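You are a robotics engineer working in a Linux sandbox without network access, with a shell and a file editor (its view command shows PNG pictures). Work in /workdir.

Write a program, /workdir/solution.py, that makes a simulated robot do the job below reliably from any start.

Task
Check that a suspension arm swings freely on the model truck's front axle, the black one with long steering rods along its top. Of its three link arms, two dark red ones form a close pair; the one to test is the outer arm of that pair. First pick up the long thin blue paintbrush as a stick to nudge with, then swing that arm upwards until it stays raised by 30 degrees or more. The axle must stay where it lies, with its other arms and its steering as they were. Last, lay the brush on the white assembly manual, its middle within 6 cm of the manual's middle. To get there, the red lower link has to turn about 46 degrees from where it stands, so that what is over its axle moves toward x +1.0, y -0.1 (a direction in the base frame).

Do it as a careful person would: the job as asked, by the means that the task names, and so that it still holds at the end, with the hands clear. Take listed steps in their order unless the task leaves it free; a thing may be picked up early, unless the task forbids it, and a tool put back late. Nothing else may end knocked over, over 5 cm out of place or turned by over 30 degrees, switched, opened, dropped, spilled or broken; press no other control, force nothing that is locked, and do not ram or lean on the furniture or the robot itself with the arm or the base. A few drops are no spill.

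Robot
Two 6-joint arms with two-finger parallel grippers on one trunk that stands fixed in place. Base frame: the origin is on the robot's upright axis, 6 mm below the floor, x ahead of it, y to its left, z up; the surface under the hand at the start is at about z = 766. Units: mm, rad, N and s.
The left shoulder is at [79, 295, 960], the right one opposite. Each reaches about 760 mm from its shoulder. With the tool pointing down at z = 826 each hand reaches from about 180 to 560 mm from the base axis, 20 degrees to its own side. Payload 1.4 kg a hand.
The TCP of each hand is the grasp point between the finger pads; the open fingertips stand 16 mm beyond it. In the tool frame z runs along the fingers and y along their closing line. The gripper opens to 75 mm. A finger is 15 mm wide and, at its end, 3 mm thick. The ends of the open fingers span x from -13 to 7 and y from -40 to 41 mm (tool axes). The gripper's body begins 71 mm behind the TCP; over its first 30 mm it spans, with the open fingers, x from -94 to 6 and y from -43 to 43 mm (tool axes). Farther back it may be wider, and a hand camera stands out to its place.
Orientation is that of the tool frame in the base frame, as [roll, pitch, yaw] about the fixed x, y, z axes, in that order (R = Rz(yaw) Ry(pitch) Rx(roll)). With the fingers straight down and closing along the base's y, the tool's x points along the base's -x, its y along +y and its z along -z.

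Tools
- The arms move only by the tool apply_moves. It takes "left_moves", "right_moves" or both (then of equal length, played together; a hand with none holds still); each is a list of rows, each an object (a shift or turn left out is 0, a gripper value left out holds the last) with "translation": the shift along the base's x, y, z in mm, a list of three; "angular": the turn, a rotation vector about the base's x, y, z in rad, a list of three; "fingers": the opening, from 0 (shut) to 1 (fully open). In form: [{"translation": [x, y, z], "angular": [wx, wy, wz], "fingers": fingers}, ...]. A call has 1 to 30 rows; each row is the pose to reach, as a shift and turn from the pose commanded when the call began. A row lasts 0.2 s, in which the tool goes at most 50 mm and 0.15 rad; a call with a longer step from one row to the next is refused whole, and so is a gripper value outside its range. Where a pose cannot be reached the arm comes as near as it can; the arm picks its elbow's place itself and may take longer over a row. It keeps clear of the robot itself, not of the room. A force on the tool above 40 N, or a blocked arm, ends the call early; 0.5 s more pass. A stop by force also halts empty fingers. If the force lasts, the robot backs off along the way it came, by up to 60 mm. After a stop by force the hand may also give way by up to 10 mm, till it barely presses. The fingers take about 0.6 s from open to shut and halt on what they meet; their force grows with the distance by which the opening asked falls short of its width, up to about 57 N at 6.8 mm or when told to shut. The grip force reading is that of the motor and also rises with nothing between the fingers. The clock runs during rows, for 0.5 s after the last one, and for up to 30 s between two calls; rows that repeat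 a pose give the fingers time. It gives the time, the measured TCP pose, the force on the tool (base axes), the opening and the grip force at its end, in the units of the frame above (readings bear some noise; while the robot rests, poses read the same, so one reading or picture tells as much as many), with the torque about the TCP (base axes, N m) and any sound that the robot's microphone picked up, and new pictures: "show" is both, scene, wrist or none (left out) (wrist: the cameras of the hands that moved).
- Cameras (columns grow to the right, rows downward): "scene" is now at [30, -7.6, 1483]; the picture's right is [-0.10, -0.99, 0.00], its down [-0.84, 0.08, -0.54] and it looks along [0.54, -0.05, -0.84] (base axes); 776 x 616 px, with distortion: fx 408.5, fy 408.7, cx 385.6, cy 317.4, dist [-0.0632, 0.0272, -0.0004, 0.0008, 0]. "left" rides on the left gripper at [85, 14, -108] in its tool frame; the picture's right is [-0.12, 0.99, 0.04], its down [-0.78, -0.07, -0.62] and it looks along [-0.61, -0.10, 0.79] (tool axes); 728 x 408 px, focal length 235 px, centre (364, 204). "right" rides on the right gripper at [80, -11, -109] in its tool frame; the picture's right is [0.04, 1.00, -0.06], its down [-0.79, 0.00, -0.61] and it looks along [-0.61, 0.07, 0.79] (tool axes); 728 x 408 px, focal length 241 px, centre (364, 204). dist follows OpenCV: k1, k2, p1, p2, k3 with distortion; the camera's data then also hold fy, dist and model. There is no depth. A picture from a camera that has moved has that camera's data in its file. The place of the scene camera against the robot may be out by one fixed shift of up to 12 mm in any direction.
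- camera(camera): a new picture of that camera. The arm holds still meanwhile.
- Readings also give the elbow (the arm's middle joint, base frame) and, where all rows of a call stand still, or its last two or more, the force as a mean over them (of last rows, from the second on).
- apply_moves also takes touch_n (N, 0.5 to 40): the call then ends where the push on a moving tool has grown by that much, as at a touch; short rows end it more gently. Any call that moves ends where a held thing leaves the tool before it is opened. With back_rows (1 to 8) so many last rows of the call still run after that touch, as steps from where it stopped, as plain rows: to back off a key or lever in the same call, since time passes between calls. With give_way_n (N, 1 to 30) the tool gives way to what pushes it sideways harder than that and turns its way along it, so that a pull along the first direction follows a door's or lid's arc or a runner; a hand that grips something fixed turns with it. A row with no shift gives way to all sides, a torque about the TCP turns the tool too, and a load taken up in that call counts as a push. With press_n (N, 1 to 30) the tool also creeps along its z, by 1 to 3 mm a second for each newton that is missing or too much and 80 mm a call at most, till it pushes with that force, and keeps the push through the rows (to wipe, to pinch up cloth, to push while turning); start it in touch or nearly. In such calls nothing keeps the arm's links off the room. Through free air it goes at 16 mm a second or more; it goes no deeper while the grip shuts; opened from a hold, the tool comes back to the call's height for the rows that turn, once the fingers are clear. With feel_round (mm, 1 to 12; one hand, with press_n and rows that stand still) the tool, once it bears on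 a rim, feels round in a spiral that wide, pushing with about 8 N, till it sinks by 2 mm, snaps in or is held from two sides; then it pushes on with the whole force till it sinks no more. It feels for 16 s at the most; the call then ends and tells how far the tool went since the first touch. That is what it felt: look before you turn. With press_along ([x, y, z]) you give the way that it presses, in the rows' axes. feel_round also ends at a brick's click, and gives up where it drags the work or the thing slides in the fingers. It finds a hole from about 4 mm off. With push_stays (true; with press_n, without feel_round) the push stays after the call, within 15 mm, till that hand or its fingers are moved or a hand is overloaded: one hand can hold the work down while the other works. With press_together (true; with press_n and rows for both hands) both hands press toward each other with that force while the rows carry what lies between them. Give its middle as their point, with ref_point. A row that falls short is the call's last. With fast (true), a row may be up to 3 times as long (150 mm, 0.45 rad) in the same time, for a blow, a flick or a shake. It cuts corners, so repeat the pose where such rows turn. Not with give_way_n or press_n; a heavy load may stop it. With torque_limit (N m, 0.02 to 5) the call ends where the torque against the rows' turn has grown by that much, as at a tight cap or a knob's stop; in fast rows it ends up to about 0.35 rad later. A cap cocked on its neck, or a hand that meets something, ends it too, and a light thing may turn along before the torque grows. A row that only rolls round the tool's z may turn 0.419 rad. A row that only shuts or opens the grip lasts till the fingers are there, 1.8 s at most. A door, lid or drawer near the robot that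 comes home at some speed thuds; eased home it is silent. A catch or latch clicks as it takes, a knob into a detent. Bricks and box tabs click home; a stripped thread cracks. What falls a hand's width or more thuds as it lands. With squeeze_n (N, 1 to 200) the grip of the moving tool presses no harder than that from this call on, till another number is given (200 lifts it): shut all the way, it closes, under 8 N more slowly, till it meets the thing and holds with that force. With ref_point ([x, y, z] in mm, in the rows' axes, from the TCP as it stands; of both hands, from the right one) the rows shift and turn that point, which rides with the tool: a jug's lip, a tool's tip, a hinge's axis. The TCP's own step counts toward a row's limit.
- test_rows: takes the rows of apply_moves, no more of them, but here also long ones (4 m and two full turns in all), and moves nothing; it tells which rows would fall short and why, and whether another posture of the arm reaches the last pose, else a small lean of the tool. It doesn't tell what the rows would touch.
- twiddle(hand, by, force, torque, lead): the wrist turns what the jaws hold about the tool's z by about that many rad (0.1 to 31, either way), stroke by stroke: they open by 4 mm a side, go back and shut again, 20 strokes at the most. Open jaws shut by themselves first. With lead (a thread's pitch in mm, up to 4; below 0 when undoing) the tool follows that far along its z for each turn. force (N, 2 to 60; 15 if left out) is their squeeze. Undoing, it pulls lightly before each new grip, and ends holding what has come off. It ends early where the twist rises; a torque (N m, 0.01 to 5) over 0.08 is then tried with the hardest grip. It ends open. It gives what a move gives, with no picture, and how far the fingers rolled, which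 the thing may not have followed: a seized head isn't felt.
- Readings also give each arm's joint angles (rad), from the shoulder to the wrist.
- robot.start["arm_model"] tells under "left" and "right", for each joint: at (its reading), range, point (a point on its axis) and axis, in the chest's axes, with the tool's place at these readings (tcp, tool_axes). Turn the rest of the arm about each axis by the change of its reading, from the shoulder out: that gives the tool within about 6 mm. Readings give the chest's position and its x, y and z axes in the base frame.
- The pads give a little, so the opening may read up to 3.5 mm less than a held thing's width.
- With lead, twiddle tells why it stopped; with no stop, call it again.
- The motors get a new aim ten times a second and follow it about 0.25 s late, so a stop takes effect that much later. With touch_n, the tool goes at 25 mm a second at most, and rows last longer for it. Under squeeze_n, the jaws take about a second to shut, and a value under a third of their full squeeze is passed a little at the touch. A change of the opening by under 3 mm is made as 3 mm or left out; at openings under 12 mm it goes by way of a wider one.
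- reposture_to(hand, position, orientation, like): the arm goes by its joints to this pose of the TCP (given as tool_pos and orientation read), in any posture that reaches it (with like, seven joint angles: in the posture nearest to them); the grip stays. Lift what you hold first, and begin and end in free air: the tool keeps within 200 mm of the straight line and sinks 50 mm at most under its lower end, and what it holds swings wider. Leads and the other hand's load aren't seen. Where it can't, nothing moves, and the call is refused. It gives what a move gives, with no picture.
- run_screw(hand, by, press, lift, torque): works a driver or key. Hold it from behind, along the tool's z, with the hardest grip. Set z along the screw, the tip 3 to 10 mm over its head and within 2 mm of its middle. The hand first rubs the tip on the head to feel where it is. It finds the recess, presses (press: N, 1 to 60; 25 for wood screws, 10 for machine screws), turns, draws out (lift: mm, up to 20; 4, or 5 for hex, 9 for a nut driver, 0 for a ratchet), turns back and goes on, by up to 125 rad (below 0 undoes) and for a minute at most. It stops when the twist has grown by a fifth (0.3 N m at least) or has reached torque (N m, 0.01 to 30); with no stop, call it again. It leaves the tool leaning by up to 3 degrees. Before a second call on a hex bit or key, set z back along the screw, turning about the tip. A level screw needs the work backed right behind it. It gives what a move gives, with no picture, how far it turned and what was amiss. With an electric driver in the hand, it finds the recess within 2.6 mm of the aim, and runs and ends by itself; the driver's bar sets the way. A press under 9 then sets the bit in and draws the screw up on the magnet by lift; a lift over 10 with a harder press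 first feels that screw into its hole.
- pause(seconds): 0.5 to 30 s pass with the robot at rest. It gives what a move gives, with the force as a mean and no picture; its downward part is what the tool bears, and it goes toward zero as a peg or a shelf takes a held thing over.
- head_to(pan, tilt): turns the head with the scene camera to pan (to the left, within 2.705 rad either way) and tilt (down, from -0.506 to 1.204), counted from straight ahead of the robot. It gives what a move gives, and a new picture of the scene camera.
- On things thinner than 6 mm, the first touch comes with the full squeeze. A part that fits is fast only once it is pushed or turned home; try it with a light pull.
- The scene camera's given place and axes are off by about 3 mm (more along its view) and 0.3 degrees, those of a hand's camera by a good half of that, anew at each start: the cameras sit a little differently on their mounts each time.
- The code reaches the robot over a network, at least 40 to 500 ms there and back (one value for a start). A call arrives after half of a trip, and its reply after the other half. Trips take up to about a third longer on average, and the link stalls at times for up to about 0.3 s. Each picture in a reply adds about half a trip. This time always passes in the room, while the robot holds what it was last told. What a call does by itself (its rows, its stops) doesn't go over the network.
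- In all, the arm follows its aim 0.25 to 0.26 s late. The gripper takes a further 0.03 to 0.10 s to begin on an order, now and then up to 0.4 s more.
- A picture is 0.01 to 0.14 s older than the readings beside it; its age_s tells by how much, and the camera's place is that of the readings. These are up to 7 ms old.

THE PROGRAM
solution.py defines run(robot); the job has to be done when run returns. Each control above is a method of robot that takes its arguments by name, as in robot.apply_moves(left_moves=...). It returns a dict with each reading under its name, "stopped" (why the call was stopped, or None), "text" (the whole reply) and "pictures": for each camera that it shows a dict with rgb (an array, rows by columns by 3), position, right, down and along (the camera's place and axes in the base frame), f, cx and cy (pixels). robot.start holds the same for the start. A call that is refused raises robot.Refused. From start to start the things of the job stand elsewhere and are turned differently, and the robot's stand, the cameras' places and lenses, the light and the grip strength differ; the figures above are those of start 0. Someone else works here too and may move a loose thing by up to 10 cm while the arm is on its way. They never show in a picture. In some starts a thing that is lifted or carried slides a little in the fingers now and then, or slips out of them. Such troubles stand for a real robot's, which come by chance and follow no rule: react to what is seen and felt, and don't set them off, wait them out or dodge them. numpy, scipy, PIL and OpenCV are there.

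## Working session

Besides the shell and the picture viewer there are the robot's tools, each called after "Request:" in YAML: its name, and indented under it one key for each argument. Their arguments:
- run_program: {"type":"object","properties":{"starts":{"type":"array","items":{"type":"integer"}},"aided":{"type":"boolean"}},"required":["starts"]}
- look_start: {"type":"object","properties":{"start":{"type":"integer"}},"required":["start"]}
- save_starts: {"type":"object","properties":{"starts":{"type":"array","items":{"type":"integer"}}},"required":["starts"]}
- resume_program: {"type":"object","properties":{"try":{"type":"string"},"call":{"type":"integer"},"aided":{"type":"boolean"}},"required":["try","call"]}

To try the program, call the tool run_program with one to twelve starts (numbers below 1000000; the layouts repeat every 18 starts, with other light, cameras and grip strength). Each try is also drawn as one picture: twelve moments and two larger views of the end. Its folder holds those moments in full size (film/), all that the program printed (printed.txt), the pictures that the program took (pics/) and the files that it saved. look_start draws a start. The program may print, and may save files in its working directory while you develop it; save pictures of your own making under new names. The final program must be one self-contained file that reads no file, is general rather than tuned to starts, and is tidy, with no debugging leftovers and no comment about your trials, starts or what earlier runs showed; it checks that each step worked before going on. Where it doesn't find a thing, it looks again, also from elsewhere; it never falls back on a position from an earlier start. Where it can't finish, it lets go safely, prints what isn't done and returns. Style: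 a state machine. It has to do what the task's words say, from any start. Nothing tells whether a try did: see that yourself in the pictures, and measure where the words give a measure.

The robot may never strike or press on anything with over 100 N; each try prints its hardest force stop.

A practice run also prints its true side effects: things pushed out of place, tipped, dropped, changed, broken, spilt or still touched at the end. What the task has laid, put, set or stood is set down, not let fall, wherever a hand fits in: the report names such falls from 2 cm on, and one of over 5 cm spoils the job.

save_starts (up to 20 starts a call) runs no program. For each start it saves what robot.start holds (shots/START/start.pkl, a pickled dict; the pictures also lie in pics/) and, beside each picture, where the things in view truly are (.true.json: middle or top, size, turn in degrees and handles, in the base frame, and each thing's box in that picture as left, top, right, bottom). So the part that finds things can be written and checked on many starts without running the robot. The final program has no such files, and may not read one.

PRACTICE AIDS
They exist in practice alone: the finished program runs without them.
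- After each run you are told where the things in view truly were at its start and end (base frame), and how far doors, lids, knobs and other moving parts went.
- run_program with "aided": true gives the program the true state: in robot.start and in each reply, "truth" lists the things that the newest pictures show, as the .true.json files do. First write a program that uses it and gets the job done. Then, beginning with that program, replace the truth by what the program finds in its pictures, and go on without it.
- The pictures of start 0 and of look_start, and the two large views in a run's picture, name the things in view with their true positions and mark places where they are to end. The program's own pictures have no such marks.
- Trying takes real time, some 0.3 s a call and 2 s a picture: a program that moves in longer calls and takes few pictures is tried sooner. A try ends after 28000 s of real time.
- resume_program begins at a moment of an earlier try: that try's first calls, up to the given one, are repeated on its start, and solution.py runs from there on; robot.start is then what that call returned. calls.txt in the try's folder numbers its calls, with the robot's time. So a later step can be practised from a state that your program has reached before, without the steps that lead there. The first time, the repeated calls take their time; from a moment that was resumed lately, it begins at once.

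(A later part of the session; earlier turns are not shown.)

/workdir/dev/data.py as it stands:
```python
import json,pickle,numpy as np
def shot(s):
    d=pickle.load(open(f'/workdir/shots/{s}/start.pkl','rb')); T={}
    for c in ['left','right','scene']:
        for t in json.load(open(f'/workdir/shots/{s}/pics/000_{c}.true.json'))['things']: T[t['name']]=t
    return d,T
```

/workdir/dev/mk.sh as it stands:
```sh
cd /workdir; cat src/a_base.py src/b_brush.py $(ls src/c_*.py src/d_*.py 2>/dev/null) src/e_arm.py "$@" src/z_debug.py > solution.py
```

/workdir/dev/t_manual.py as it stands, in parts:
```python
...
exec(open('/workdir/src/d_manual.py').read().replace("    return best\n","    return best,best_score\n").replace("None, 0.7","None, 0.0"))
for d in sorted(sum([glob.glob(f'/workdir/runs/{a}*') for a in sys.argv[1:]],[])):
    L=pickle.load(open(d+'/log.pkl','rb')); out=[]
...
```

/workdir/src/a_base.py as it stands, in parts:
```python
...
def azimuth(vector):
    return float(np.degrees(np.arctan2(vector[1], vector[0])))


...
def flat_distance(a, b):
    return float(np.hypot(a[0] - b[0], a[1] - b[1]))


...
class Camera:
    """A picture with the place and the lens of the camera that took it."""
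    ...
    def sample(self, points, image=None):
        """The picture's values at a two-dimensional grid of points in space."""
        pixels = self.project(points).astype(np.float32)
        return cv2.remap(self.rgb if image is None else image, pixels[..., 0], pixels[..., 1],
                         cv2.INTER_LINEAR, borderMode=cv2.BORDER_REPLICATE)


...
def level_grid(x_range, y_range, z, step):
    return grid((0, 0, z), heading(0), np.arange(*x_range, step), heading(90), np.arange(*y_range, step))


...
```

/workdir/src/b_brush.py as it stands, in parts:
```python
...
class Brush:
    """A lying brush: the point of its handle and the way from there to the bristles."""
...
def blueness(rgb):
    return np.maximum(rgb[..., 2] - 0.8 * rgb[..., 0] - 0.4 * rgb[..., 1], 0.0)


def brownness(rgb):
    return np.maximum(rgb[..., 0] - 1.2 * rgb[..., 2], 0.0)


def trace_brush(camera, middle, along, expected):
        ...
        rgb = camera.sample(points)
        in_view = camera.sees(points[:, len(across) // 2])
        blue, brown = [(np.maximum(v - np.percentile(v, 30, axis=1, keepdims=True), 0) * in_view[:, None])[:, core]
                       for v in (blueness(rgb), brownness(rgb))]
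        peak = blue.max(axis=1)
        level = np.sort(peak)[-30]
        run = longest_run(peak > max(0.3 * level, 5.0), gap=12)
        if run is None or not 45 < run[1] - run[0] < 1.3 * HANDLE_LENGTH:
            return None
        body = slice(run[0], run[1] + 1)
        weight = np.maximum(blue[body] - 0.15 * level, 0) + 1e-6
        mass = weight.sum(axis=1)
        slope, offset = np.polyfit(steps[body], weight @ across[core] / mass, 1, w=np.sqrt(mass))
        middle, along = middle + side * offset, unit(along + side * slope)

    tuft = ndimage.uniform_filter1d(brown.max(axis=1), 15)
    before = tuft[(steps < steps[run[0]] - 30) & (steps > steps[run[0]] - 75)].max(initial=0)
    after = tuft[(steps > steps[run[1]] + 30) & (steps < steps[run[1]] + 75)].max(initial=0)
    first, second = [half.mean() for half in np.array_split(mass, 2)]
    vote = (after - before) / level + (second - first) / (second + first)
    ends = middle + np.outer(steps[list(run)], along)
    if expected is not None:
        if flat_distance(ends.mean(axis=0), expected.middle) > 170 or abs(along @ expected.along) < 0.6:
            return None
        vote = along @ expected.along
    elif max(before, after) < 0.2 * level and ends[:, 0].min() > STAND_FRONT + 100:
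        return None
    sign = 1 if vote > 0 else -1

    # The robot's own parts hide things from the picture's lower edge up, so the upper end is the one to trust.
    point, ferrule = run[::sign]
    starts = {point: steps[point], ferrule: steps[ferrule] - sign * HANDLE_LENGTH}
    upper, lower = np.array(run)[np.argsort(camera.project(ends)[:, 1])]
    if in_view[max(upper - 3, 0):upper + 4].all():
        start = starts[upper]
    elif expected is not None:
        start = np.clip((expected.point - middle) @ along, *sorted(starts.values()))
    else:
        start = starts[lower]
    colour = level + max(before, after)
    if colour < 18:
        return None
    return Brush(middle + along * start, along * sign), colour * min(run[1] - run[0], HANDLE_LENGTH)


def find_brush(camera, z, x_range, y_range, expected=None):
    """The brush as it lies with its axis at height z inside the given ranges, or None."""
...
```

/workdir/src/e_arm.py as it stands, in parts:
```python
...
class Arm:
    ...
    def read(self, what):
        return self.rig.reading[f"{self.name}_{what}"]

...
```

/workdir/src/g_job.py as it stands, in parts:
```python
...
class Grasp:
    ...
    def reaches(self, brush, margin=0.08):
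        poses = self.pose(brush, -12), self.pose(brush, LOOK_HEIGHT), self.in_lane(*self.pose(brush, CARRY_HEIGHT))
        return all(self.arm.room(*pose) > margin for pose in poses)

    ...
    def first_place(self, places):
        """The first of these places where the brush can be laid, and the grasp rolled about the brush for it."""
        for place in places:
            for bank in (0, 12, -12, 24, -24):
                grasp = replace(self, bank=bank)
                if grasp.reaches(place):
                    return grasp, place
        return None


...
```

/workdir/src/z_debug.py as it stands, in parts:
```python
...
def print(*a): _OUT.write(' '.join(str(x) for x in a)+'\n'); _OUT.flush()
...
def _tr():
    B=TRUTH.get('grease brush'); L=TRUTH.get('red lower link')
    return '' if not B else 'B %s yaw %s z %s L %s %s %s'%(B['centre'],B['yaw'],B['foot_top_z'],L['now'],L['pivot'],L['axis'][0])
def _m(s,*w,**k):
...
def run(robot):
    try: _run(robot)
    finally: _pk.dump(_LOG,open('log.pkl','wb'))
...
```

```bash
cd /workdir && python - <<'E'
p='src/b_brush.py'; s=open(p).read()
s=s.replace('''    ends = middle + np.outer(steps[list(run)], along)
''','''    ends = middle + np.outer(steps[list(run)], along)
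    tufted = max(before, after) > 0.2 * level
''')
s=s.replace("elif max(before, after) < 0.2 * level and ends","elif not tufted and ends")
s=s.replace('''    if in_view[max(upper - 3, 0):upper + 4].all():
''','''    if tufted and expected is None:
        start = starts[ferrule]
    elif in_view[max(upper - 3, 0):upper + 4].all():
''')
open(p,'w').write(s)
p='src/g_job.py'; s=open(p).read()
a=s.index("        for place in places:\n            for bank"); b=s.index("        return None\n\n\ndef stick_grasp")
s=s[:a]+'''        options = itertools.product(range(len(places)), (0, 12, -12, 22, -22, 32, -32))
        for rank, bank in sorted(options, key=lambda option: option[0] + 3 * abs(option[1])):
            grasp = replace(self, bank=bank)
            if grasp.reaches(places[rank]):
                return grasp, places[rank]
'''+s[b:]
open(p,'w').write(s)
E
python dev/t_plan.py | cut -d'|' -f1,2,3,7 | sed -n '4,5p;7p;11,14p'
cat > dev/sum.py <<'E'
import sys,glob,re
for d in sorted(glob.glob(f'/workdir/runs/{sys.argv[1]}*'),key=lambda d:int(d.split('start')[1])):
    L=open(d+'/out.txt').read().split('\n'); print('==',d[14:])
    for l in L:
        if l.startswith('STATE pick'): print('  ',l[6:])
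        elif l.startswith(('observe','survey')):
            if len(sys.argv)>2: print('     ',re.sub(' +',' ',l))
        elif l and not l.startswith(('   #','STATE')): print('  !',l[:170])
E
bash dev/mk.sh src/f_nudge.py src/g_job.py
```

```text
3 | 11/-1 | l d118 0 l0 b0 ->b0 (285,140) 80 | r d118 0 l0 b0 ->b0 (537,-153) 278 off 0 
4 | 5/-1 | l d118 0 l0 b0 ->b0 (285,140) 80 | r d118 0 l0 b0 ->b0 (471,-293) 4 off 0 
6 | 33/-2 | l d118 1 l0 b0 ->b0 (285,140) 110 | r d118 0 l0 b0 ->b12 (582,-113) 290 off 0 
10 | 6/-0 | l d118 0 l0 b0 ->b0 (285,140) 80 | r d118 0 l0 b0 ->b0 (558,-195) 128 off 0 
11 | 16/1 | l d118 0 l0 b0 ->b0 (285,140) 80 | r d118 0 l0 b0 ->b0 (566,-218) 125 off 14 
12 | 6/0 | l d118 0 l0 b0 ->b0 (285,140) 80 | r d118 0 l0 b0 ->b0 (460,-185) 9 off 0 
13 | 100/-1 | l d118 0 l15 b0 ->b0 (285,140) 90 | r d118 0 l0 b0 ->b0 (455,-276) 347 off 0 
```

Request:
run_program:
  starts: [9,14,16,10]
  aided: true

```text
start 9: the program ran to its end; ended at 128 s after 71 calls; force stops 0; side effects: none; picture: runs/011_start9/film.png
truly, at the start (base frame, mm): grease brush middle [351.0, -34.0, 773.0], turned -99.0 degrees; red lower link middle [492.0, 256.0, 776.0], turned to -0.8 degrees (shut 0.0, open 53.0); assembly manual middle [547.0, -231.0, 771.0], turned -4.0 degrees; link bracket middle [513.0, -8.0, 773.0], turned -102.0 degrees; red upper link middle [496.0, 231.0, 786.0], turned to -0.6 degrees (shut 0.0, open 55.0); front lower link middle [497.0, 194.0, 783.0], turned to -0.7 degrees (shut 0.0, open 45.0); drag link middle [563.0, 193.0, 817.0], turned to 0.4 degrees (shut 0.0, open -70.0); loop strap length middle [587.0, 7.0, 825.0], turned to -0.0 degrees (shut 0.0, open 75.0); tie rod middle [567.0, 212.0,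 812.0], turned to -0.0 degrees (shut 0.0, open 33.0); loop strap length middle [588.0, 15.0, 825.0], turned to -0.0 degrees (shut 0.0, open 75.0); loop strap length middle [587.0, 21.0, 819.0], turned to -0.0 degrees (shut 0.0, open 75.0); loop strap length middle [585.0, 24.0, 811.0], turned to -0.0 degrees (shut 0.0, open 75.0); front axle middle [555.0, 213.0, 786.0], turned 90.0 degrees; loop strap length middle [584.0, 25.0, 800.0], turned to -0.1 degrees (shut 0.0, open 75.0); loop strap length middle [584.0, 24.0, 788.0], turned to -0.0 degrees (shut 0.0, open 75.0); servo lead middle [550.0, 81.0, 773.0]
truly, at the end (base frame, mm): grease brush middle [540.0, -242.0, 779.0], turned -92.0 degrees; red lower link middle [512.0, 255.0, 816.0], turned to 50.9 degrees (shut 0.0, open 53.0); assembly manual middle [547.0, -231.0, 771.0], turned -4.0 degrees; steering wheel middle [405.0, -707.0, 915.0], turned to -0.0 degrees (shut 0.0, open 35.0); radio transmitter middle [454.0, -723.0, 876.0], turned -140.0 degrees; tool case middle [553.0, 448.0, 778.0], turned -90.0 degrees; tool case lid middle [552.0, 445.0, 773.0], turned to 0.2 degrees (shut 0.0, open 100.0); bit handle middle [558.0, 481.0, 784.0], turned 90.0 degrees; upper case spine middle [553.0, 513.0, 776.0], turned to 0.2 degrees (shut 0.0, open 100.0); hex bit middle [580.0, 454.0, 781.0], turned 90.0 degrees; hex bit middle [579.0, 442.0, 781.0], turned 90.0 degrees; hex bit middle [578.0, 419.0, 781.0], turned 90.0 degrees; hex bit middle [580.0, 431.0, 781.0], turned 90.0 degrees; hex bit middle [579.0, 408.0, 781.0], turned 90.0 degrees; right front stub shaft middle [558.0, 316.0, 785.0], turned to 0.0 degrees (shut 0.0, open 360.0); red upper link middle [495.0, 230.0, 785.0], turned to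 -1.0 degrees (shut 0.0, open 55.0)
truly, parts that move: red lower link turns from 0 (shut) to 53 (open) degrees: -0.8 at the start, -0.8 to 50.9 on the way, 50.9 at the end; red upper link turns from 0 (shut) to 55 (open) degrees: -0.6 at the start, -1 to -0.6 on the way, -1 at the end; front lower link turns from 0 (shut) to 45 (open) degrees: -0.7 at the start, -1 to -0.7 on the way, -1 at the end; drag link turns from 0 (shut) to -70 (open) degrees: 0.4 at the start, 0.4 to 0.7 on the way, 0.7 at the end; loop strap length turns from 0 (shut) to 75 (open) degrees: -0 at the start, -0.1 to -0 on the way, -0.1 at the end; tie rod turns from 0 (shut) to 33 (open) degrees: -0 at the start, -0.1 to -0 on the way, -0.1 at the end; loop strap length turns from 0 (shut) to 75 (open) degrees: -0 at the start, -0.1 to -0 on the way, -0.1 at the end; loop strap length turns from 0 (shut) to 75 (open) degrees: -0 at the start, -0.1 to -0 on the way, -0.1 at the end

start 14: the program ran to its end; ended at 212 s after 58 calls; force stops 0; side effects: none; picture: runs/011_start14/film.png
truly, at the start (base frame, mm): grease brush middle [238.0, -77.0, 762.0], turned -99.0 degrees; red lower link middle [498.0, 266.0, 765.0], turned to -0.8 degrees (shut 0.0, open 53.0); assembly manual middle [473.0, -259.0, 760.0], turned -89.0 degrees; loop strap length middle [556.0, 2.0, 814.0], turned to -0.0 degrees (shut 0.0, open 75.0); loop strap length middle [554.0, 8.0, 809.0], turned to -0.0 degrees (shut 0.0, open 75.0); loop strap length middle [552.0, 11.0, 800.0], turned to -0.1 degrees (shut 0.0, open 75.0); link bracket middle [527.0, 6.0, 762.0], turned -40.0 degrees; loop strap length middle [550.0, 11.0, 790.0], turned to -0.1 degrees (shut 0.0, open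 75.0); loop strap length middle [550.0, 11.0, 777.0], turned to -0.0 degrees (shut 0.0, open 75.0); servo lead middle [511.0, 66.0, 762.0]; manual page middle [473.0, -259.0, 763.0], its own corners [[332.0, -155.0, 764.0], [337.0, -370.0, 763.0], [615.0, -363.0, 763.0], [610.0, -149.0, 764.0]], 100% lying open; hook strap length middle [598.0, -20.0, 820.0], turned to -0.0 degrees (shut 0.0, open 75.0); hook strap middle [604.0, -23.0, 836.0], turned to -0.0 degrees (shut 0.0, open 75.0); hook strap length middle [591.0, -18.0, 803.0], turned to -0.0 degrees (shut 0.0, open 75.0); red upper link middle [500.0, 240.0, 775.0], turned to -0.6 degrees (shut 0.0, open 55.0); battery tray middle [563.0, 21.0, 780.0], turned -124.0 degrees
truly, at the end (base frame, mm): grease brush middle [238.0, -77.0, 762.0], turned -99.0 degrees; red lower link middle [498.0, 266.0, 765.0], turned to -0.8 degrees (shut 0.0, open 53.0); assembly manual middle [473.0, -259.0, 760.0], turned -89.0 degrees; receiver box middle [410.0, -582.0, 783.0], turned -83.0 degrees; upper case spine middle [467.0, 447.0, 765.0], turned to 0.2 degrees (shut 0.0, open 100.0); bind button middle [424.0, -608.0, 776.0], slid to -0.0 (shut 0.0, open 2.0); bit handle middle [492.0, 426.0, 774.0], turned 130.0 degrees; tool case middle [510.0, 397.0, 767.0], turned -50.0 degrees; tool case lid middle [511.0, 394.0, 762.0], turned to 0.2 degrees (shut 0.0, open 100.0); hex bit middle [526.0, 419.0, 770.0], turned 130.0 degrees; hex bit middle [533.0, 410.0, 770.0], turned 130.0 degrees; radio transmitter middle [446.0, -726.0, 865.0], turned -166.0 degrees; servo horn middle [560.0, -475.0, 800.0], turned to 25.0 degrees (shut 0.0, open 90.0); hex bit middle [541.0, 402.0, 770.0], turned 130.0 degrees; spare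 servo middle [551.0, -473.0, 777.0], turned -47.0 degrees; hex bit middle [547.0, 392.0, 770.0], turned 130.0 degrees
truly, parts that move: red lower link turns from 0 (shut) to 53 (open) degrees: -0.8 at the start, -0.8 to -0.8 on the way, -0.8 at the end; loop strap length turns from 0 (shut) to 75 (open) degrees: -0 at the start, -0 to -0 on the way, -0 at the end; loop strap length turns from 0 (shut) to 75 (open) degrees: -0 at the start, -0 to -0 on the way, -0 at the end; loop strap length turns from 0 (shut) to 75 (open) degrees: -0.1 at the start, -0.1 to -0.1 on the way, -0.1 at the end; loop strap length turns from 0 (shut) to 75 (open) degrees: -0.1 at the start, -0.1 to -0.1 on the way, -0.1 at the end; loop strap length turns from 0 (shut) to 75 (open) degrees: -0 at the start, -0 to -0 on the way, -0 at the end; hook strap length turns from 0 (shut) to 75 (open) degrees: -0 at the start, -0 to -0 on the way, -0 at the end; hook strap turns from 0 (shut) to 75 (open) degrees: -0 at the start, -0 to -0 on the way, -0 at the end

start 16: the program ran to its end; ended at 127 s after 69 calls; force stops 0; side effects: none; picture: runs/011_start16/film.png
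truly, at the start (base frame, mm): grease brush middle [243.0, 57.0, 771.0], turned -49.0 degrees; red lower link middle [463.0, 239.0, 775.0], turned to -0.8 degrees (shut 0.0, open 53.0); assembly manual middle [467.0, -267.0, 769.0], turned 88.0 degrees; red upper link middle [466.0, 214.0, 784.0], turned to -0.6 degrees (shut 0.0, open 55.0); right steering knuckle middle [533.0, 280.0, 787.0], turned to 0.0 degrees (shut 0.0, open 32.0); right front stub shaft middle [533.0, 297.0, 784.0], turned to 0.0 degrees (shut 0.0, open 360.0); front lower link middle [466.0, 178.0, 781.0], turned to -0.6 degrees (shut 0.0, open 45.0); tie rod middle [537.0, 193.0, 811.0], turned to -0.0 degrees (shut 0.0, open 33.0); drag link middle [532.0, 174.0, 816.0], turned to 0.4 degrees (shut 0.0, open -70.0); front axle middle [525.0, 195.0, 784.0], turned 88.0 degrees; loop strap middle [463.0, 4.0, 813.0], turned to -0.0 degrees (shut 0.0, open 75.0); hook strap middle [490.0, -31.0, 845.0], turned to -0.0 degrees (shut 0.0, open 75.0); loop strap length middle [472.0, 11.0, 820.0], turned to -0.0 degrees (shut 0.0, open 75.0); tool case middle [541.0, 432.0, 777.0], turned -72.0 degrees; tool case lid middle [541.0, 429.0, 772.0], turned to 0.2 degrees (shut 0.0, open 100.0); hook strap length middle [489.0, -24.0, 830.0], turned to -0.0 degrees (shut 0.0, open 75.0)
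truly, at the end (base frame, mm): grease brush middle [476.0, -267.0, 777.0], turned 176.0 degrees; red lower link middle [481.0, 238.0, 813.0], turned to 47.4 degrees (shut 0.0, open 53.0); assembly manual middle [467.0, -267.0, 769.0], turned 88.0 degrees; steering wheel middle [414.0, -717.0, 913.0], turned to -0.0 degrees (shut 0.0, open 35.0); receiver box middle [453.0, -572.0, 793.0], turned -107.0 degrees; bind button middle [456.0, -601.0, 785.0], slid to -0.0 (shut 0.0, open 2.0); upper case spine middle [519.0, 499.0, 775.0], turned to 0.2 degrees (shut 0.0, open 100.0); radio transmitter middle [464.0, -706.0, 874.0], turned -109.0 degrees; bit handle middle [535.0, 468.0, 784.0], turned 108.0 degrees; throttle trigger middle [456.0, -729.0, 869.0], turned to -0.0 degrees (shut 0.0, open 22.0); tool case middle [541.0, 432.0, 777.0], turned -72.0 degrees; tool case lid middle [541.0, 429.0, 772.0], turned to 0.2 degrees (shut 0.0, open 100.0); servo horn middle [567.0, -445.0, 809.0], turned to 25.0 degrees (shut 0.0, open 90.0); spare servo middle [557.0, -445.0, 786.0], turned -37.0 degrees; hex bit middle [566.0, 448.0, 780.0], turned 108.0 degrees; manual page middle [467.0, -267.0, 772.0], its own corners [[603.0, -379.0, 773.0], [609.0, -164.0, 772.0], [331.0, -156.0, 772.0], [325.0, -371.0, 773.0]], 100% lying open
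truly, parts that move: red lower link turns from 0 (shut) to 53 (open) degrees: -0.8 at the start, -0.8 to 47.4 on the way, 47.4 at the end; red upper link turns from 0 (shut) to 55 (open) degrees: -0.6 at the start, -0.9 to -0.6 on the way, -0.9 at the end; right steering knuckle turns from 0 (shut) to 32 (open) degrees: 0 at the start, 0 to 0.1 on the way, 0.1 at the end; right front stub shaft turns from 0 (shut) to 360 (open) degrees: 0 at the start, 0 to 0 on the way, 0 at the end; front lower link turns from 0 (shut) to 45 (open) degrees: -0.6 at the start, -0.9 to -0.6 on the way, -0.9 at the end; tie rod turns from 0 (shut) to 33 (open) degrees: -0 at the start, -0.1 to -0 on the way, -0.1 at the end; drag link turns from 0 (shut) to -70 (open) degrees: 0.4 at the start, 0.4 to 0.6 on the way, 0.6 at the end; loop strap turns from 0 (shut) to 75 (open) degrees: -0 at the start, -0 to -0 on the way, -0 at the end

start 10: the program ran to its end; ended at 416 s after 199 calls; force stops 0; side effects: none; picture: runs/011_start10/film.png
truly, at the start (base frame, mm): grease brush middle [349.0, 65.0, 774.0], turned 140.0 degrees; red lower link middle [460.0, 298.0, 778.0], turned to -0.8 degrees (shut 0.0, open 53.0); assembly manual middle [558.0, -195.0, 772.0], turned 98.0 degrees; red upper link middle [466.0, 273.0, 787.0], turned to -0.6 degrees (shut 0.0, open 55.0); front lower link middle [472.0, 237.0, 784.0], turned to -0.7 degrees (shut 0.0, open 45.0); drag link middle [538.0, 243.0, 819.0], turned to 0.4 degrees (shut 0.0, open -70.0); tie rod middle [539.0, 262.0, 814.0], turned to -0.0 degrees (shut 0.0, open 33.0); front axle middle [527.0, 263.0, 787.0], turned 96.0 degrees; right steering knuckle middle [523.0, 349.0, 790.0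], turned to 0.0 degrees (shut 0.0, open 32.0); left steering knuckle middle [541.0, 177.0, 790.0], turned to 0.0 degrees (shut 0.0, open 32.0); loop strap length middle [567.0, 50.0, 826.0], turned to -0.0 degrees (shut 0.0, open 75.0); loop strap length middle [564.0, 56.0, 821.0], turned to -0.0 degrees (shut 0.0, open 75.0); loop strap length middle [561.0, 58.0, 812.0], turned to -0.1 degrees (shut 0.0, open 75.0); servo lead middle [524.0, 111.0, 774.0]; loop strap length middle [559.0, 58.0, 802.0], turned to -0.1 degrees (shut 0.0, open 75.0); link bracket middle [556.0, -36.0, 775.0], turned -52.0 degrees
truly, at the end (base frame, mm): grease brush middle [566.0, -204.0, 780.0], turned -56.0 degrees; red lower link middle [476.0, 298.0, 815.0], turned to 46.7 degrees (shut 0.0, open 53.0); assembly manual middle [558.0, -195.0, 772.0], turned 98.0 degrees; upper case spine middle [448.0, 509.0, 777.0], turned to 0.2 degrees (shut 0.0, open 100.0); bit handle middle [474.0, 487.0, 786.0], turned 130.0 degrees; tool case middle [492.0, 458.0, 779.0], turned -50.0 degrees; tool case lid middle [493.0, 455.0, 775.0], turned to 0.2 degrees (shut 0.0, open 100.0); hex bit middle [509.0, 481.0, 783.0], turned 130.0 degrees; hex bit middle [515.0, 471.0, 783.0], turned 130.0 degrees; hex bit middle [524.0, 463.0, 783.0], turned 130.0 degrees; hex bit middle [530.0, 453.0, 783.0], turned 130.0 degrees; right front stub shaft middle [518.0, 364.0, 787.0], turned to 0.0 degrees (shut 0.0, open 360.0); hex bit middle [538.0, 444.0, 783.0], turned 130.0 degrees; right steering knuckle middle [521.0, 348.0, 790.0], turned to 0.1 degrees (shut 0.0, open 32.0); red upper link middle [466.0, 271.0, 787.0], turned to -0.9 degrees (shut 0.0, open 55.0); hex bit middle [546.0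, 436.0, 783.0], turned 130.0 degrees
truly, parts that move: red lower link turns from 0 (shut) to 53 (open) degrees: -0.8 at the start, -0.8 to 46.7 on the way, 46.7 at the end; red upper link turns from 0 (shut) to 55 (open) degrees: -0.6 at the start, -0.9 to -0.6 on the way, -0.9 at the end; front lower link turns from 0 (shut) to 45 (open) degrees: -0.7 at the start, -0.9 to -0.7 on the way, -0.9 at the end; drag link turns from 0 (shut) to -70 (open) degrees: 0.4 at the start, 0.4 to 0.6 on the way, 0.6 at the end; tie rod turns from 0 (shut) to 33 (open) degrees: -0 at the start, -0.1 to -0 on the way, -0.1 at the end; right steering knuckle turns from 0 (shut) to 32 (open) degrees: 0 at the start, 0 to 0.1 on the way, 0.1 at the end; left steering knuckle turns from 0 (shut) to 32 (open) degrees: 0 at the start, 0 to 0.1 on the way, 0.1 at the end; loop strap length turns from 0 (shut) to 75 (open) degrees: -0 at the start, -0 to -0 on the way, -0 at the end
```

```bash
cd /workdir && python dev/sum.py 011 v
```

```text
== 011_start9
   pick_up left d76 True lean 15 0.0 stick brush [346.2 -43.9 768.7] -98
      survey tip [-97. -55.5 48.8] slope 37 raised -0.0 out 80.8 TRUE tip [-92. -52.3 47.5] slope 40 raised 0.0
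      observe tip [-50.2 15.7 23.6] slope 36 raised -0.0 out 79.5 TRUE tip [-48.2 17.3 22. ] slope 39 raised 0.0
      observe tip [-52.8 12.2 10.8] slope 36 raised -0.0 out 79.0 TRUE tip [-51.2 13.9 7.5] slope 39 raised 0.0
      observe tip [-52.6 11.6 1.6] slope 25 raised -0.0 out 79.0 TRUE tip [-51.9 10.8 2. ] slope 25 raised 0.0
      observe tip [-52.3 9.5 1.6] slope 21 raised -0.0 out 79.0 TRUE tip [-50.3 8.4 2. ] slope 21 raised 0.0
      observe tip [-50.5 -4.7 1.3] slope 21 raised -0.0 out 80.3 TRUE tip [-49. -4.1 2. ] slope 21 raised 1.2
      observe tip [-52.7 -4.5 14.7] slope 20 raised 14.1 out 80.0 TRUE tip [-50.9 -4.8 14.5] slope 21 raised 15.1
      observe tip [-44.8 -2.9 30.5] slope 21 raised 33.5 out 80.0 TRUE tip [-41.2 -3.7 30. ] slope 21 raised 35.1
      observe tip [-40.8 -3.3 35. ] slope 20 raised 40.8 out 79.8 TRUE tip [-38. -3.8 34. ] slope 21 raised 41.5
      observe tip [-38.2 -2.5 37.4] slope 21 raised 44.2 out 80.2 TRUE tip [-35.2 -3.6 36.5] slope 21 raised 46.0
      observe tip [-36. -3.8 41.9] slope 20 raised 49.9 out 80.2 TRUE tip [-33. -4.8 40. ] slope 21 raised 51.3
      survey tip [-86.9 -74.7 76.7] slope 23 raised 50.4 out 80.2 TRUE tip [-83.9 -68.7 74.5] slope 22 raised 51.7
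   pick_up right d118 False lean 0 0  brush [288.2  12.7 770.5] -82
  ! Done: the arm stays raised by 51 degrees, and the brush lies 19 mm from the manual's middle.
== 011_start10
   pick_up left d118 False lean 0 0  brush [352.4  71.  768.7] 140
   pick_up left d62 True lean 22 0.0 stick brush [288. 143. 772.] -96
      survey tip [-77.9 -40.4 60. ] slope 34 raised -0.0 out 58.5 TRUE tip [-76.4 -38.8 59.5] slope 33 raised 0.0
      observe tip [-50.2 13.5 23.8] slope 36 raised -0.0 out 57.8 TRUE tip [-49.2 14.4 22. ] slope 35 raised 0.0
      observe tip [-52.4 13.1 8.6] slope 36 raised -0.0 out 57.8 TRUE tip [-51.3 13.9 7.5] slope 36 raised 0.0
      observe tip [-52.6 11.4 1.6] slope 36 raised -0.0 out 57.8 TRUE tip [-52.1 11.7 2. ] slope 33 raised 0.0
      observe tip [-52.8 6.5 1.5] slope 32 raised -0.0 out 57.8 TRUE tip [-52.1 6.3 1.5] slope 30 raised 0.0
      observe tip [-53.9 -1.5 1.6] slope 31 raised -0.0 out 57.8 TRUE tip [-51.8 -1.1 2. ] slope 30 raised 0.4
      observe tip [-53.4 -2. 14.3] slope 32 raised 13.2 out 57.0 TRUE tip [-52.1 -1.7 13.5] slope 30 raised 13.7
      observe tip [-47.6 -2.7 29.4] slope 31 raised 30.8 out 57.0 TRUE tip [-45.4 -2.6 28. ] slope 30 raised 31.6
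      observe tip [-40. -2.8 37.1] slope 31 raised 43.5 out 57.2 TRUE tip [-38.5 -3.7 36.5] slope 30 raised 44.1
      observe tip [-37.5 -3. 39.2] slope 31 raised 47.1 out 57.8 TRUE tip [-35.5 -3.9 38. ] slope 30 raised 47.5
      survey tip [-88.6 -62.5 80.4] slope 32 raised 46.8 out 57.8 TRUE tip [-86.1 -58.7 75. ] slope 30 raised 47.5
   pick_up right d118 False lean 0 0  brush [289.6  11.6 772.3] -75
  ! look_round: the brush is nowhere to be seen
  ! look_round: the brush is nowhere to be seen
  ! look_round: the brush is nowhere to be seen
  ! look_round: the brush is nowhere to be seen
  ! look_round: the brush is nowhere to be seen
  ! look_round: the brush is nowhere to be seen
  ! look_round: the brush is nowhere to be seen
  ! Done: the arm stays raised by 47 degrees, and the brush lies 25 mm from the manual's middle.
== 011_start14
   pick_up left d79 True lean 15 0.0 stick brush [241.6 -81.6 768.7] -99
  ! pick_up: the brush is not within this grasp's reach
   pick_up left d79 True lean 15 0.0 stick brush [241.6 -81.5 768.7] -99
  ! pick_up: the brush is not within this grasp's reach
   pick_up left d79 True lean 15 0.0 stick brush [241.4 -82.5 768.7] -99
  ! pick_up: the brush is not within this grasp's reach
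   pick_up left d79 True lean 15 0.0 stick brush [241.5 -82.4 768.7] -99
  ! pick_up: the brush is not within this grasp's reach
   pick_up left d79 True lean 15 0.0 stick brush [241.5 -82.2 768.7] -99
  ! pick_up: the brush is not within this grasp's reach
   pick_up left d79 True lean 15 0.0 stick brush [241.6 -81.8 768.7] -99
  ! pick_up: the brush is not within this grasp's reach
   pick_up left d79 True lean 15 0.0 stick brush [241.6 -81.8 768.7] -99
  ! pick_up: the brush is not within this grasp's reach
   pick_up left d79 True lean 15 0.0 stick brush [241.5 -82.4 768.7] -99
  ! pick_up: the brush is not within this grasp's reach
   pick_up left d79 True lean 15 0.0 stick brush [241.6 -81.5 768.7] -99
  ! pick_up: the brush is not within this grasp's reach
   pick_up left d79 True lean 15 0.0 stick brush [241.6 -81.7 768.7] -99
  ! pick_up: the brush is not within this grasp's reach
   pick_up left d79 True lean 15 0.0 stick brush [241.4 -82.5 768.7] -99
  ! pick_up: the brush is not within this grasp's reach
   pick_up left d79 True lean 15 0.0 stick brush [241.4 -82.5 768.7] -99
  ! pick_up: the brush is not within this grasp's reach
   pick_up left d79 True lean 15 0.0 stick brush [241.5 -82.4 768.7] -99
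  ! pick_up: the brush is not within this grasp's reach
   pick_up left d79 True lean 15 0.0 stick brush [241.6 -81.4 768.7] -99
  ! pick_up: the brush is not within this grasp's reach
  ! Not done: the outer red arm is not raised by 30 degrees.
  ! Not done: the brush does not lie on the manual.
== 011_start16
   pick_up left d70 True lean 22 0.0 stick brush [244.2  56.4 768.7] -49
      survey tip [-85.2 -47.4 52.1] slope 34 raised -0.2 out 75.0 TRUE tip [-84.4 -50.9 68.5] slope 22 raised 0.0
      observe tip [-48.7 14.5 23.9] slope 36 raised -0.2 out 73.5 TRUE tip [-47. 9.9 39.5] slope 23 raised 0.0
      observe tip [-56.7 13.8 6.8] slope 36 raised -0.2 out 73.3 TRUE tip [-56.6 8.9 21.5] slope 24 raised 0.0
      observe tip [-53.9 12.5 2.2] slope 24 raised -0.2 out 71.7 TRUE tip [-52. 12.9 4. ] slope 24 raised 0.0
      observe tip [-53.9 7.1 1.6] slope 22 raised -0.2 out 71.7 TRUE tip [-52.7 8. 2. ] slope 22 raised 0.0
      observe tip [-52.4 -2.4 1.7] slope 20 raised -0.2 out 71.5 TRUE tip [-51.3 -1.9 1.5] slope 21 raised 0.0
      observe tip [-52.7 -2.3 12.5] slope 20 raised 10.7 out 71.0 TRUE tip [-51.3 -1.9 12.5] slope 21 raised 11.0
      observe tip [-47.1 -2.3 29.1] slope 20 raised 30.1 out 71.0 TRUE tip [-45.3 -2.9 28. ] slope 21 raised 30.5
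      observe tip [-40.3 -3.6 36.6] slope 20 raised 41.9 out 71.0 TRUE tip [-37.4 -4.3 35.5] slope 21 raised 42.6
      observe tip [-36.4 -2.9 40. ] slope 20 raised 47.9 out 71.0 TRUE tip [-34.4 -4. 38. ] slope 21 raised 48.2
      survey tip [-87.5 -62.4 86.7] slope 21 raised 47.3 out 71.0 TRUE tip [-84.3 -57.8 80.5] slope 22 raised 48.2
   pick_up right d118 False lean 0 0  brush [285.1  22.3 768.6] -78
  ! Done: the arm stays raised by 47 degrees, and the brush lies 9 mm from the manual's middle.
```

```bash
cd /workdir && grep -v pic runs/011_start16/out.txt | sed -n 5,16p | sed 's/ L -0.8.*//' | cut -c1-190; cat > /tmp/v.py <<'E'
import pickle,sys,numpy as np,cv2
for f in ('a_base','b_brush'): exec(open(f'/workdir/src/{f}.py').read())
ims=[];im2=[]
for d in ['011_start10','011_start9','011_start16']:
    L=pickle.load(open(f'/workdir/runs/{d}/log.pkl','rb'))
    R=[r for c,a,r in L if c=='head_to']
    for r in ([R[3],R[-1]] if d.endswith('10') else R[-1:]):
        a=Camera(r['pictures']['scene']).sample(level_grid((340,720),(-400,-50),772,1.))[::-1,::-1]; ims.append(a)
        im2.append(np.dstack([blueness(a)*6]*3))
cv2.imwrite('/tmp/v.png',np.vstack([np.hstack(ims),np.hstack(im2)])[...,::-1].clip(0,255).astype(np.uint8))
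E
python /tmp/v.py
```

```text
   #6 l t 15.5 at [212.7  87.1 810.5] err [-1.4  1.8 -1.2] [0.4 0.6 0.6] F [-1.0, 2.0, 1.3] w 36.0 0.2 B [243.0, 57.0, 771.0] yaw -49.0 z [766.0, 776.0]
   #8 l t 17.7 at [212.   84.6 783.5] err [ 0.6 -0.5 11.8] [-0.  -0.3  0. ] F [-1.0, 1.3, 7.9] w 36.0 0.1 B [243.0, 57.0, 771.0] yaw -49.0 z [766.0, 776.0]
   #10 l t 19.2 at [212.1  84.5 783.8] err [ 0.1 -0.1  8.3] [-0.  -0.   0.1] F [0.1, 0.6, 5.8] w 36.0 0.1 B [243.0, 57.0, 771.0] yaw -49.0 z [766.0, 776.0]
   #12 l t 22.4 at [215.9  86.2 813.4] err [ 1.5 -0.5 -0.3] [ 0.2 -0.1 -0.2] F [0.5, 0.1, -1.6] w 5.1 55.4 B [247.0, 60.0, 791.0] yaw -50.0 z [761.0, 820.0]
STATE raise_link
   #15 l t 31.5 at [424.4 241.  872. ] err [-0.8 -3.   1.1] [-0.2  0.1 -0.4] F [-5.6, 1.4, -0.5] w 5.1 55.3 B [423.0, 290.0, 877.0] yaw 92.0 z [834.0, 921.0]
   #16 l t 32.8 at [426.9 242.5 870.8] err [ 1.7 -1.5 -0.1] [-0.3 -0.5  0.2] F [-0.1, 0.3, 1.4] w 5.1 54.5 B [424.0, 292.0, 876.0] yaw 92.0 z [833.0, 919.0]
survey tip [-85.2 -47.4  52.1] slope 34 raised -0.2 out 75.0 TRUE tip [-84.4 -50.9  68.5] slope 22 raised 0.0
   #18 l t 35.5 at [464.6 299.6 843.1] err [2.4 1.2 0.5] [-0.1 -0.1  0.1] F [-1.0, 0.5, 1.3] w 5.1 54.8 B [462.0, 350.0, 850.0] yaw 93.0 z [804.0, 896.0]
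observe tip [-48.7  14.5  23.9] slope 36 raised -0.2 out 73.5 TRUE tip [-47.    9.9  39.5] slope 23 raised 0.0
   #20 l t 37.1 at [459.6 298.5 827.5] err [-1.7  0.6 -0.8] [ 0.1 -0.1 -0.1] F [0.7, 0.4, 1.2] w 5.1 54.8 B [458.0, 349.0, 834.0] yaw 92.0 z [788.0, 881.0]
observe tip [-56.7  13.8   6.8] slope 36 raised -0.2 out 73.3 TRUE tip [-56.6   8.9  21.5] slope 24 raised 0.0
```

View /tmp/v.png

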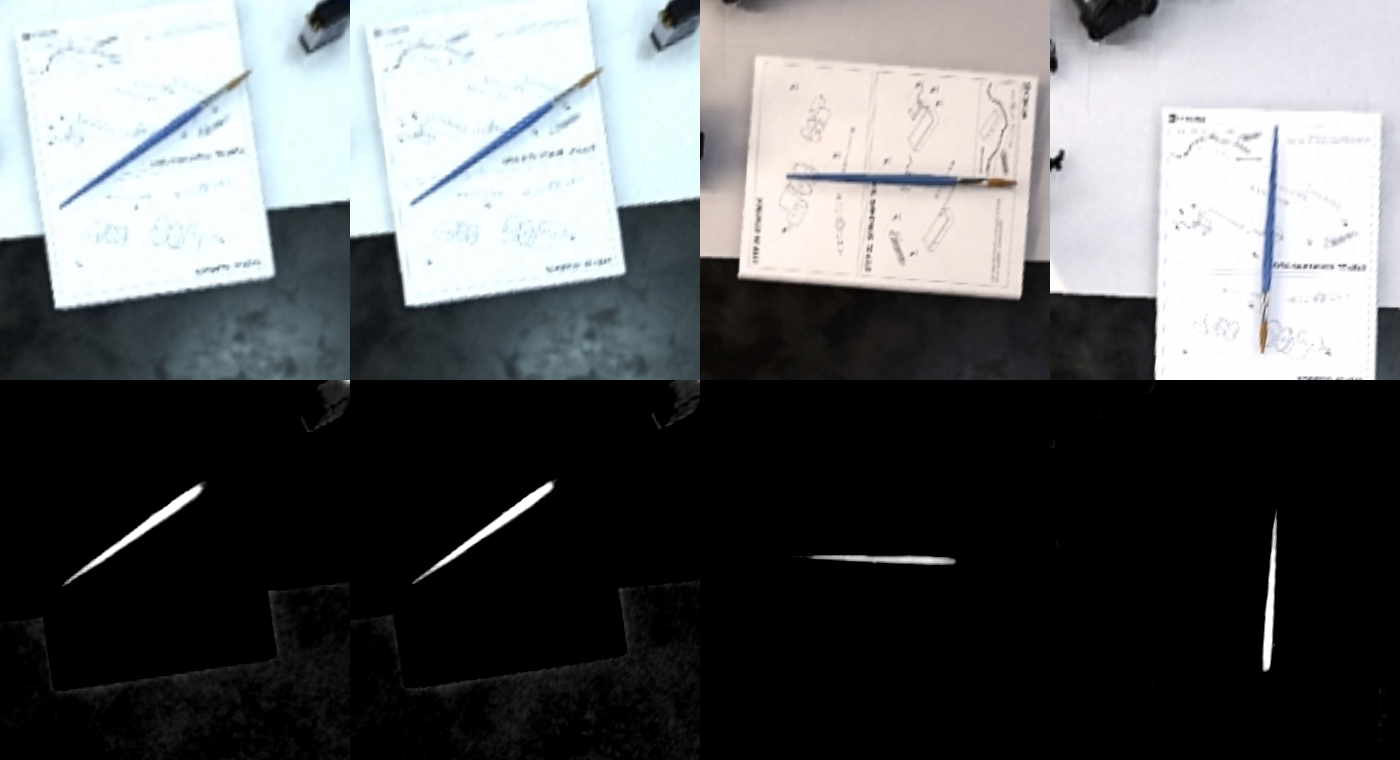

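```bash
cd /workdir && python - <<'E'
p='src/b_brush.py'; s=open(p).read()
s=s.replace("    return np.maximum(rgb[..., 0] - 1.2 * rgb[..., 2], 0.0)","    return rgb[..., 0] - 1.05 * rgb[..., 2]")
open(p,'w').write(s)
E
cat > dev/t_brush2.py <<'E'
import sys,time,glob,pickle; sys.path.insert(0,'dev')
from data import *
exec(open('src/a_base.py').read())
INFO={}
exec(open('src/b_brush.py').read().replace("    return Brush(middle + along * start, along * sign), colour","    INFO[tuple(middle + along * start)]=(level,(before,after)[sign>0],(before,after)[sign<0],sign*(second - first) / (second + first),run[1]-run[0])\n    return Brush(middle + along * start, along * sign), colour"))
np.set_printoptions(precision=2,suppress=True)
def cases():
    if 'shots' in sys.argv:
        for s in range(58):
            d,T=shot(s); yield 'shot%d'%s,d['pictures']['scene'],T['grease brush']
    for d in sorted(sum([glob.glob(f'runs/{a}*') for a in sys.argv[1:]],[])):
        for i,(c,a,r) in enumerate(pickle.load(open(d+'/log.pkl','rb'))):
            T=[t for t in r.get('truth',[]) if t['name']=='grease brush']
            if c=='head_to' and T and T[0]['foot_top_z'][1]<800: yield d[5:]+'#%d'%i,r['pictures']['scene'],T[0]
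rows=[]
for n,p,B in cases():
    b=find_brush(Camera(p),B['centre'][2],(120,720),(-520,620))
    if b is None: print(n,'None'); continue
    e=flat_distance(b.middle,B['centre']); a=(azimuth(b.along)-B['yaw']+180)%360-180; I=np.array(INFO[tuple(b.point)])
    if e>20 or abs(a)>5: print(n,'%.0f %.0f'%(e,a),I,b.middle)
    else: rows.append(np.r_[I,I[1]/I[0],I[2]/I[0],e])
print(len(rows),'level tuft other taper len tuft/l other/l err'); print(np.percentile(rows,[0,5,50,95,100],axis=0))
E
python dev/t_brush2.py shots 011
```

```text
shot6 29 -2 [ 31.41   1.71   2.66   0.1  144.  ] [323.6   63.41 760.  ]
shot13 38 179 [39.5  25.8   2.44 -0.02 58.  ] [201.62 -47.14 770.  ]
shot35 57 0 [ 45.23  27.43   1.88   0.44 109.  ] [343.92   2.75 766.  ]
shot45 39 1 [ 56.37  53.46   1.67   0.22 126.  ] [365.62   2.02 773.  ]
shot48 59 2 [33.95 25.87  3.02  0.29 57.  ] [363.98  -1.25 765.  ]
shot53 31 0 [ 35.48  70.14   2.12   0.27 130.  ] [331.67 -21.59 766.  ]
105 level tuft other taper len tuft/l other/l err
[[ 23.91   1.35   1.    -0.01  64.     0.04   0.02   0.85]
 [ 36.53  44.78   1.29   0.12  98.8    0.73   0.03   2.52]
 [ 50.68  62.71   2.75   0.25 164.     1.24   0.06   9.18]
 [ 67.69  85.18  17.33   0.39 167.     2.05   0.27  15.27]
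 [ 74.65 107.52  25.88   0.41 170.     2.81   0.48  17.32]]
```

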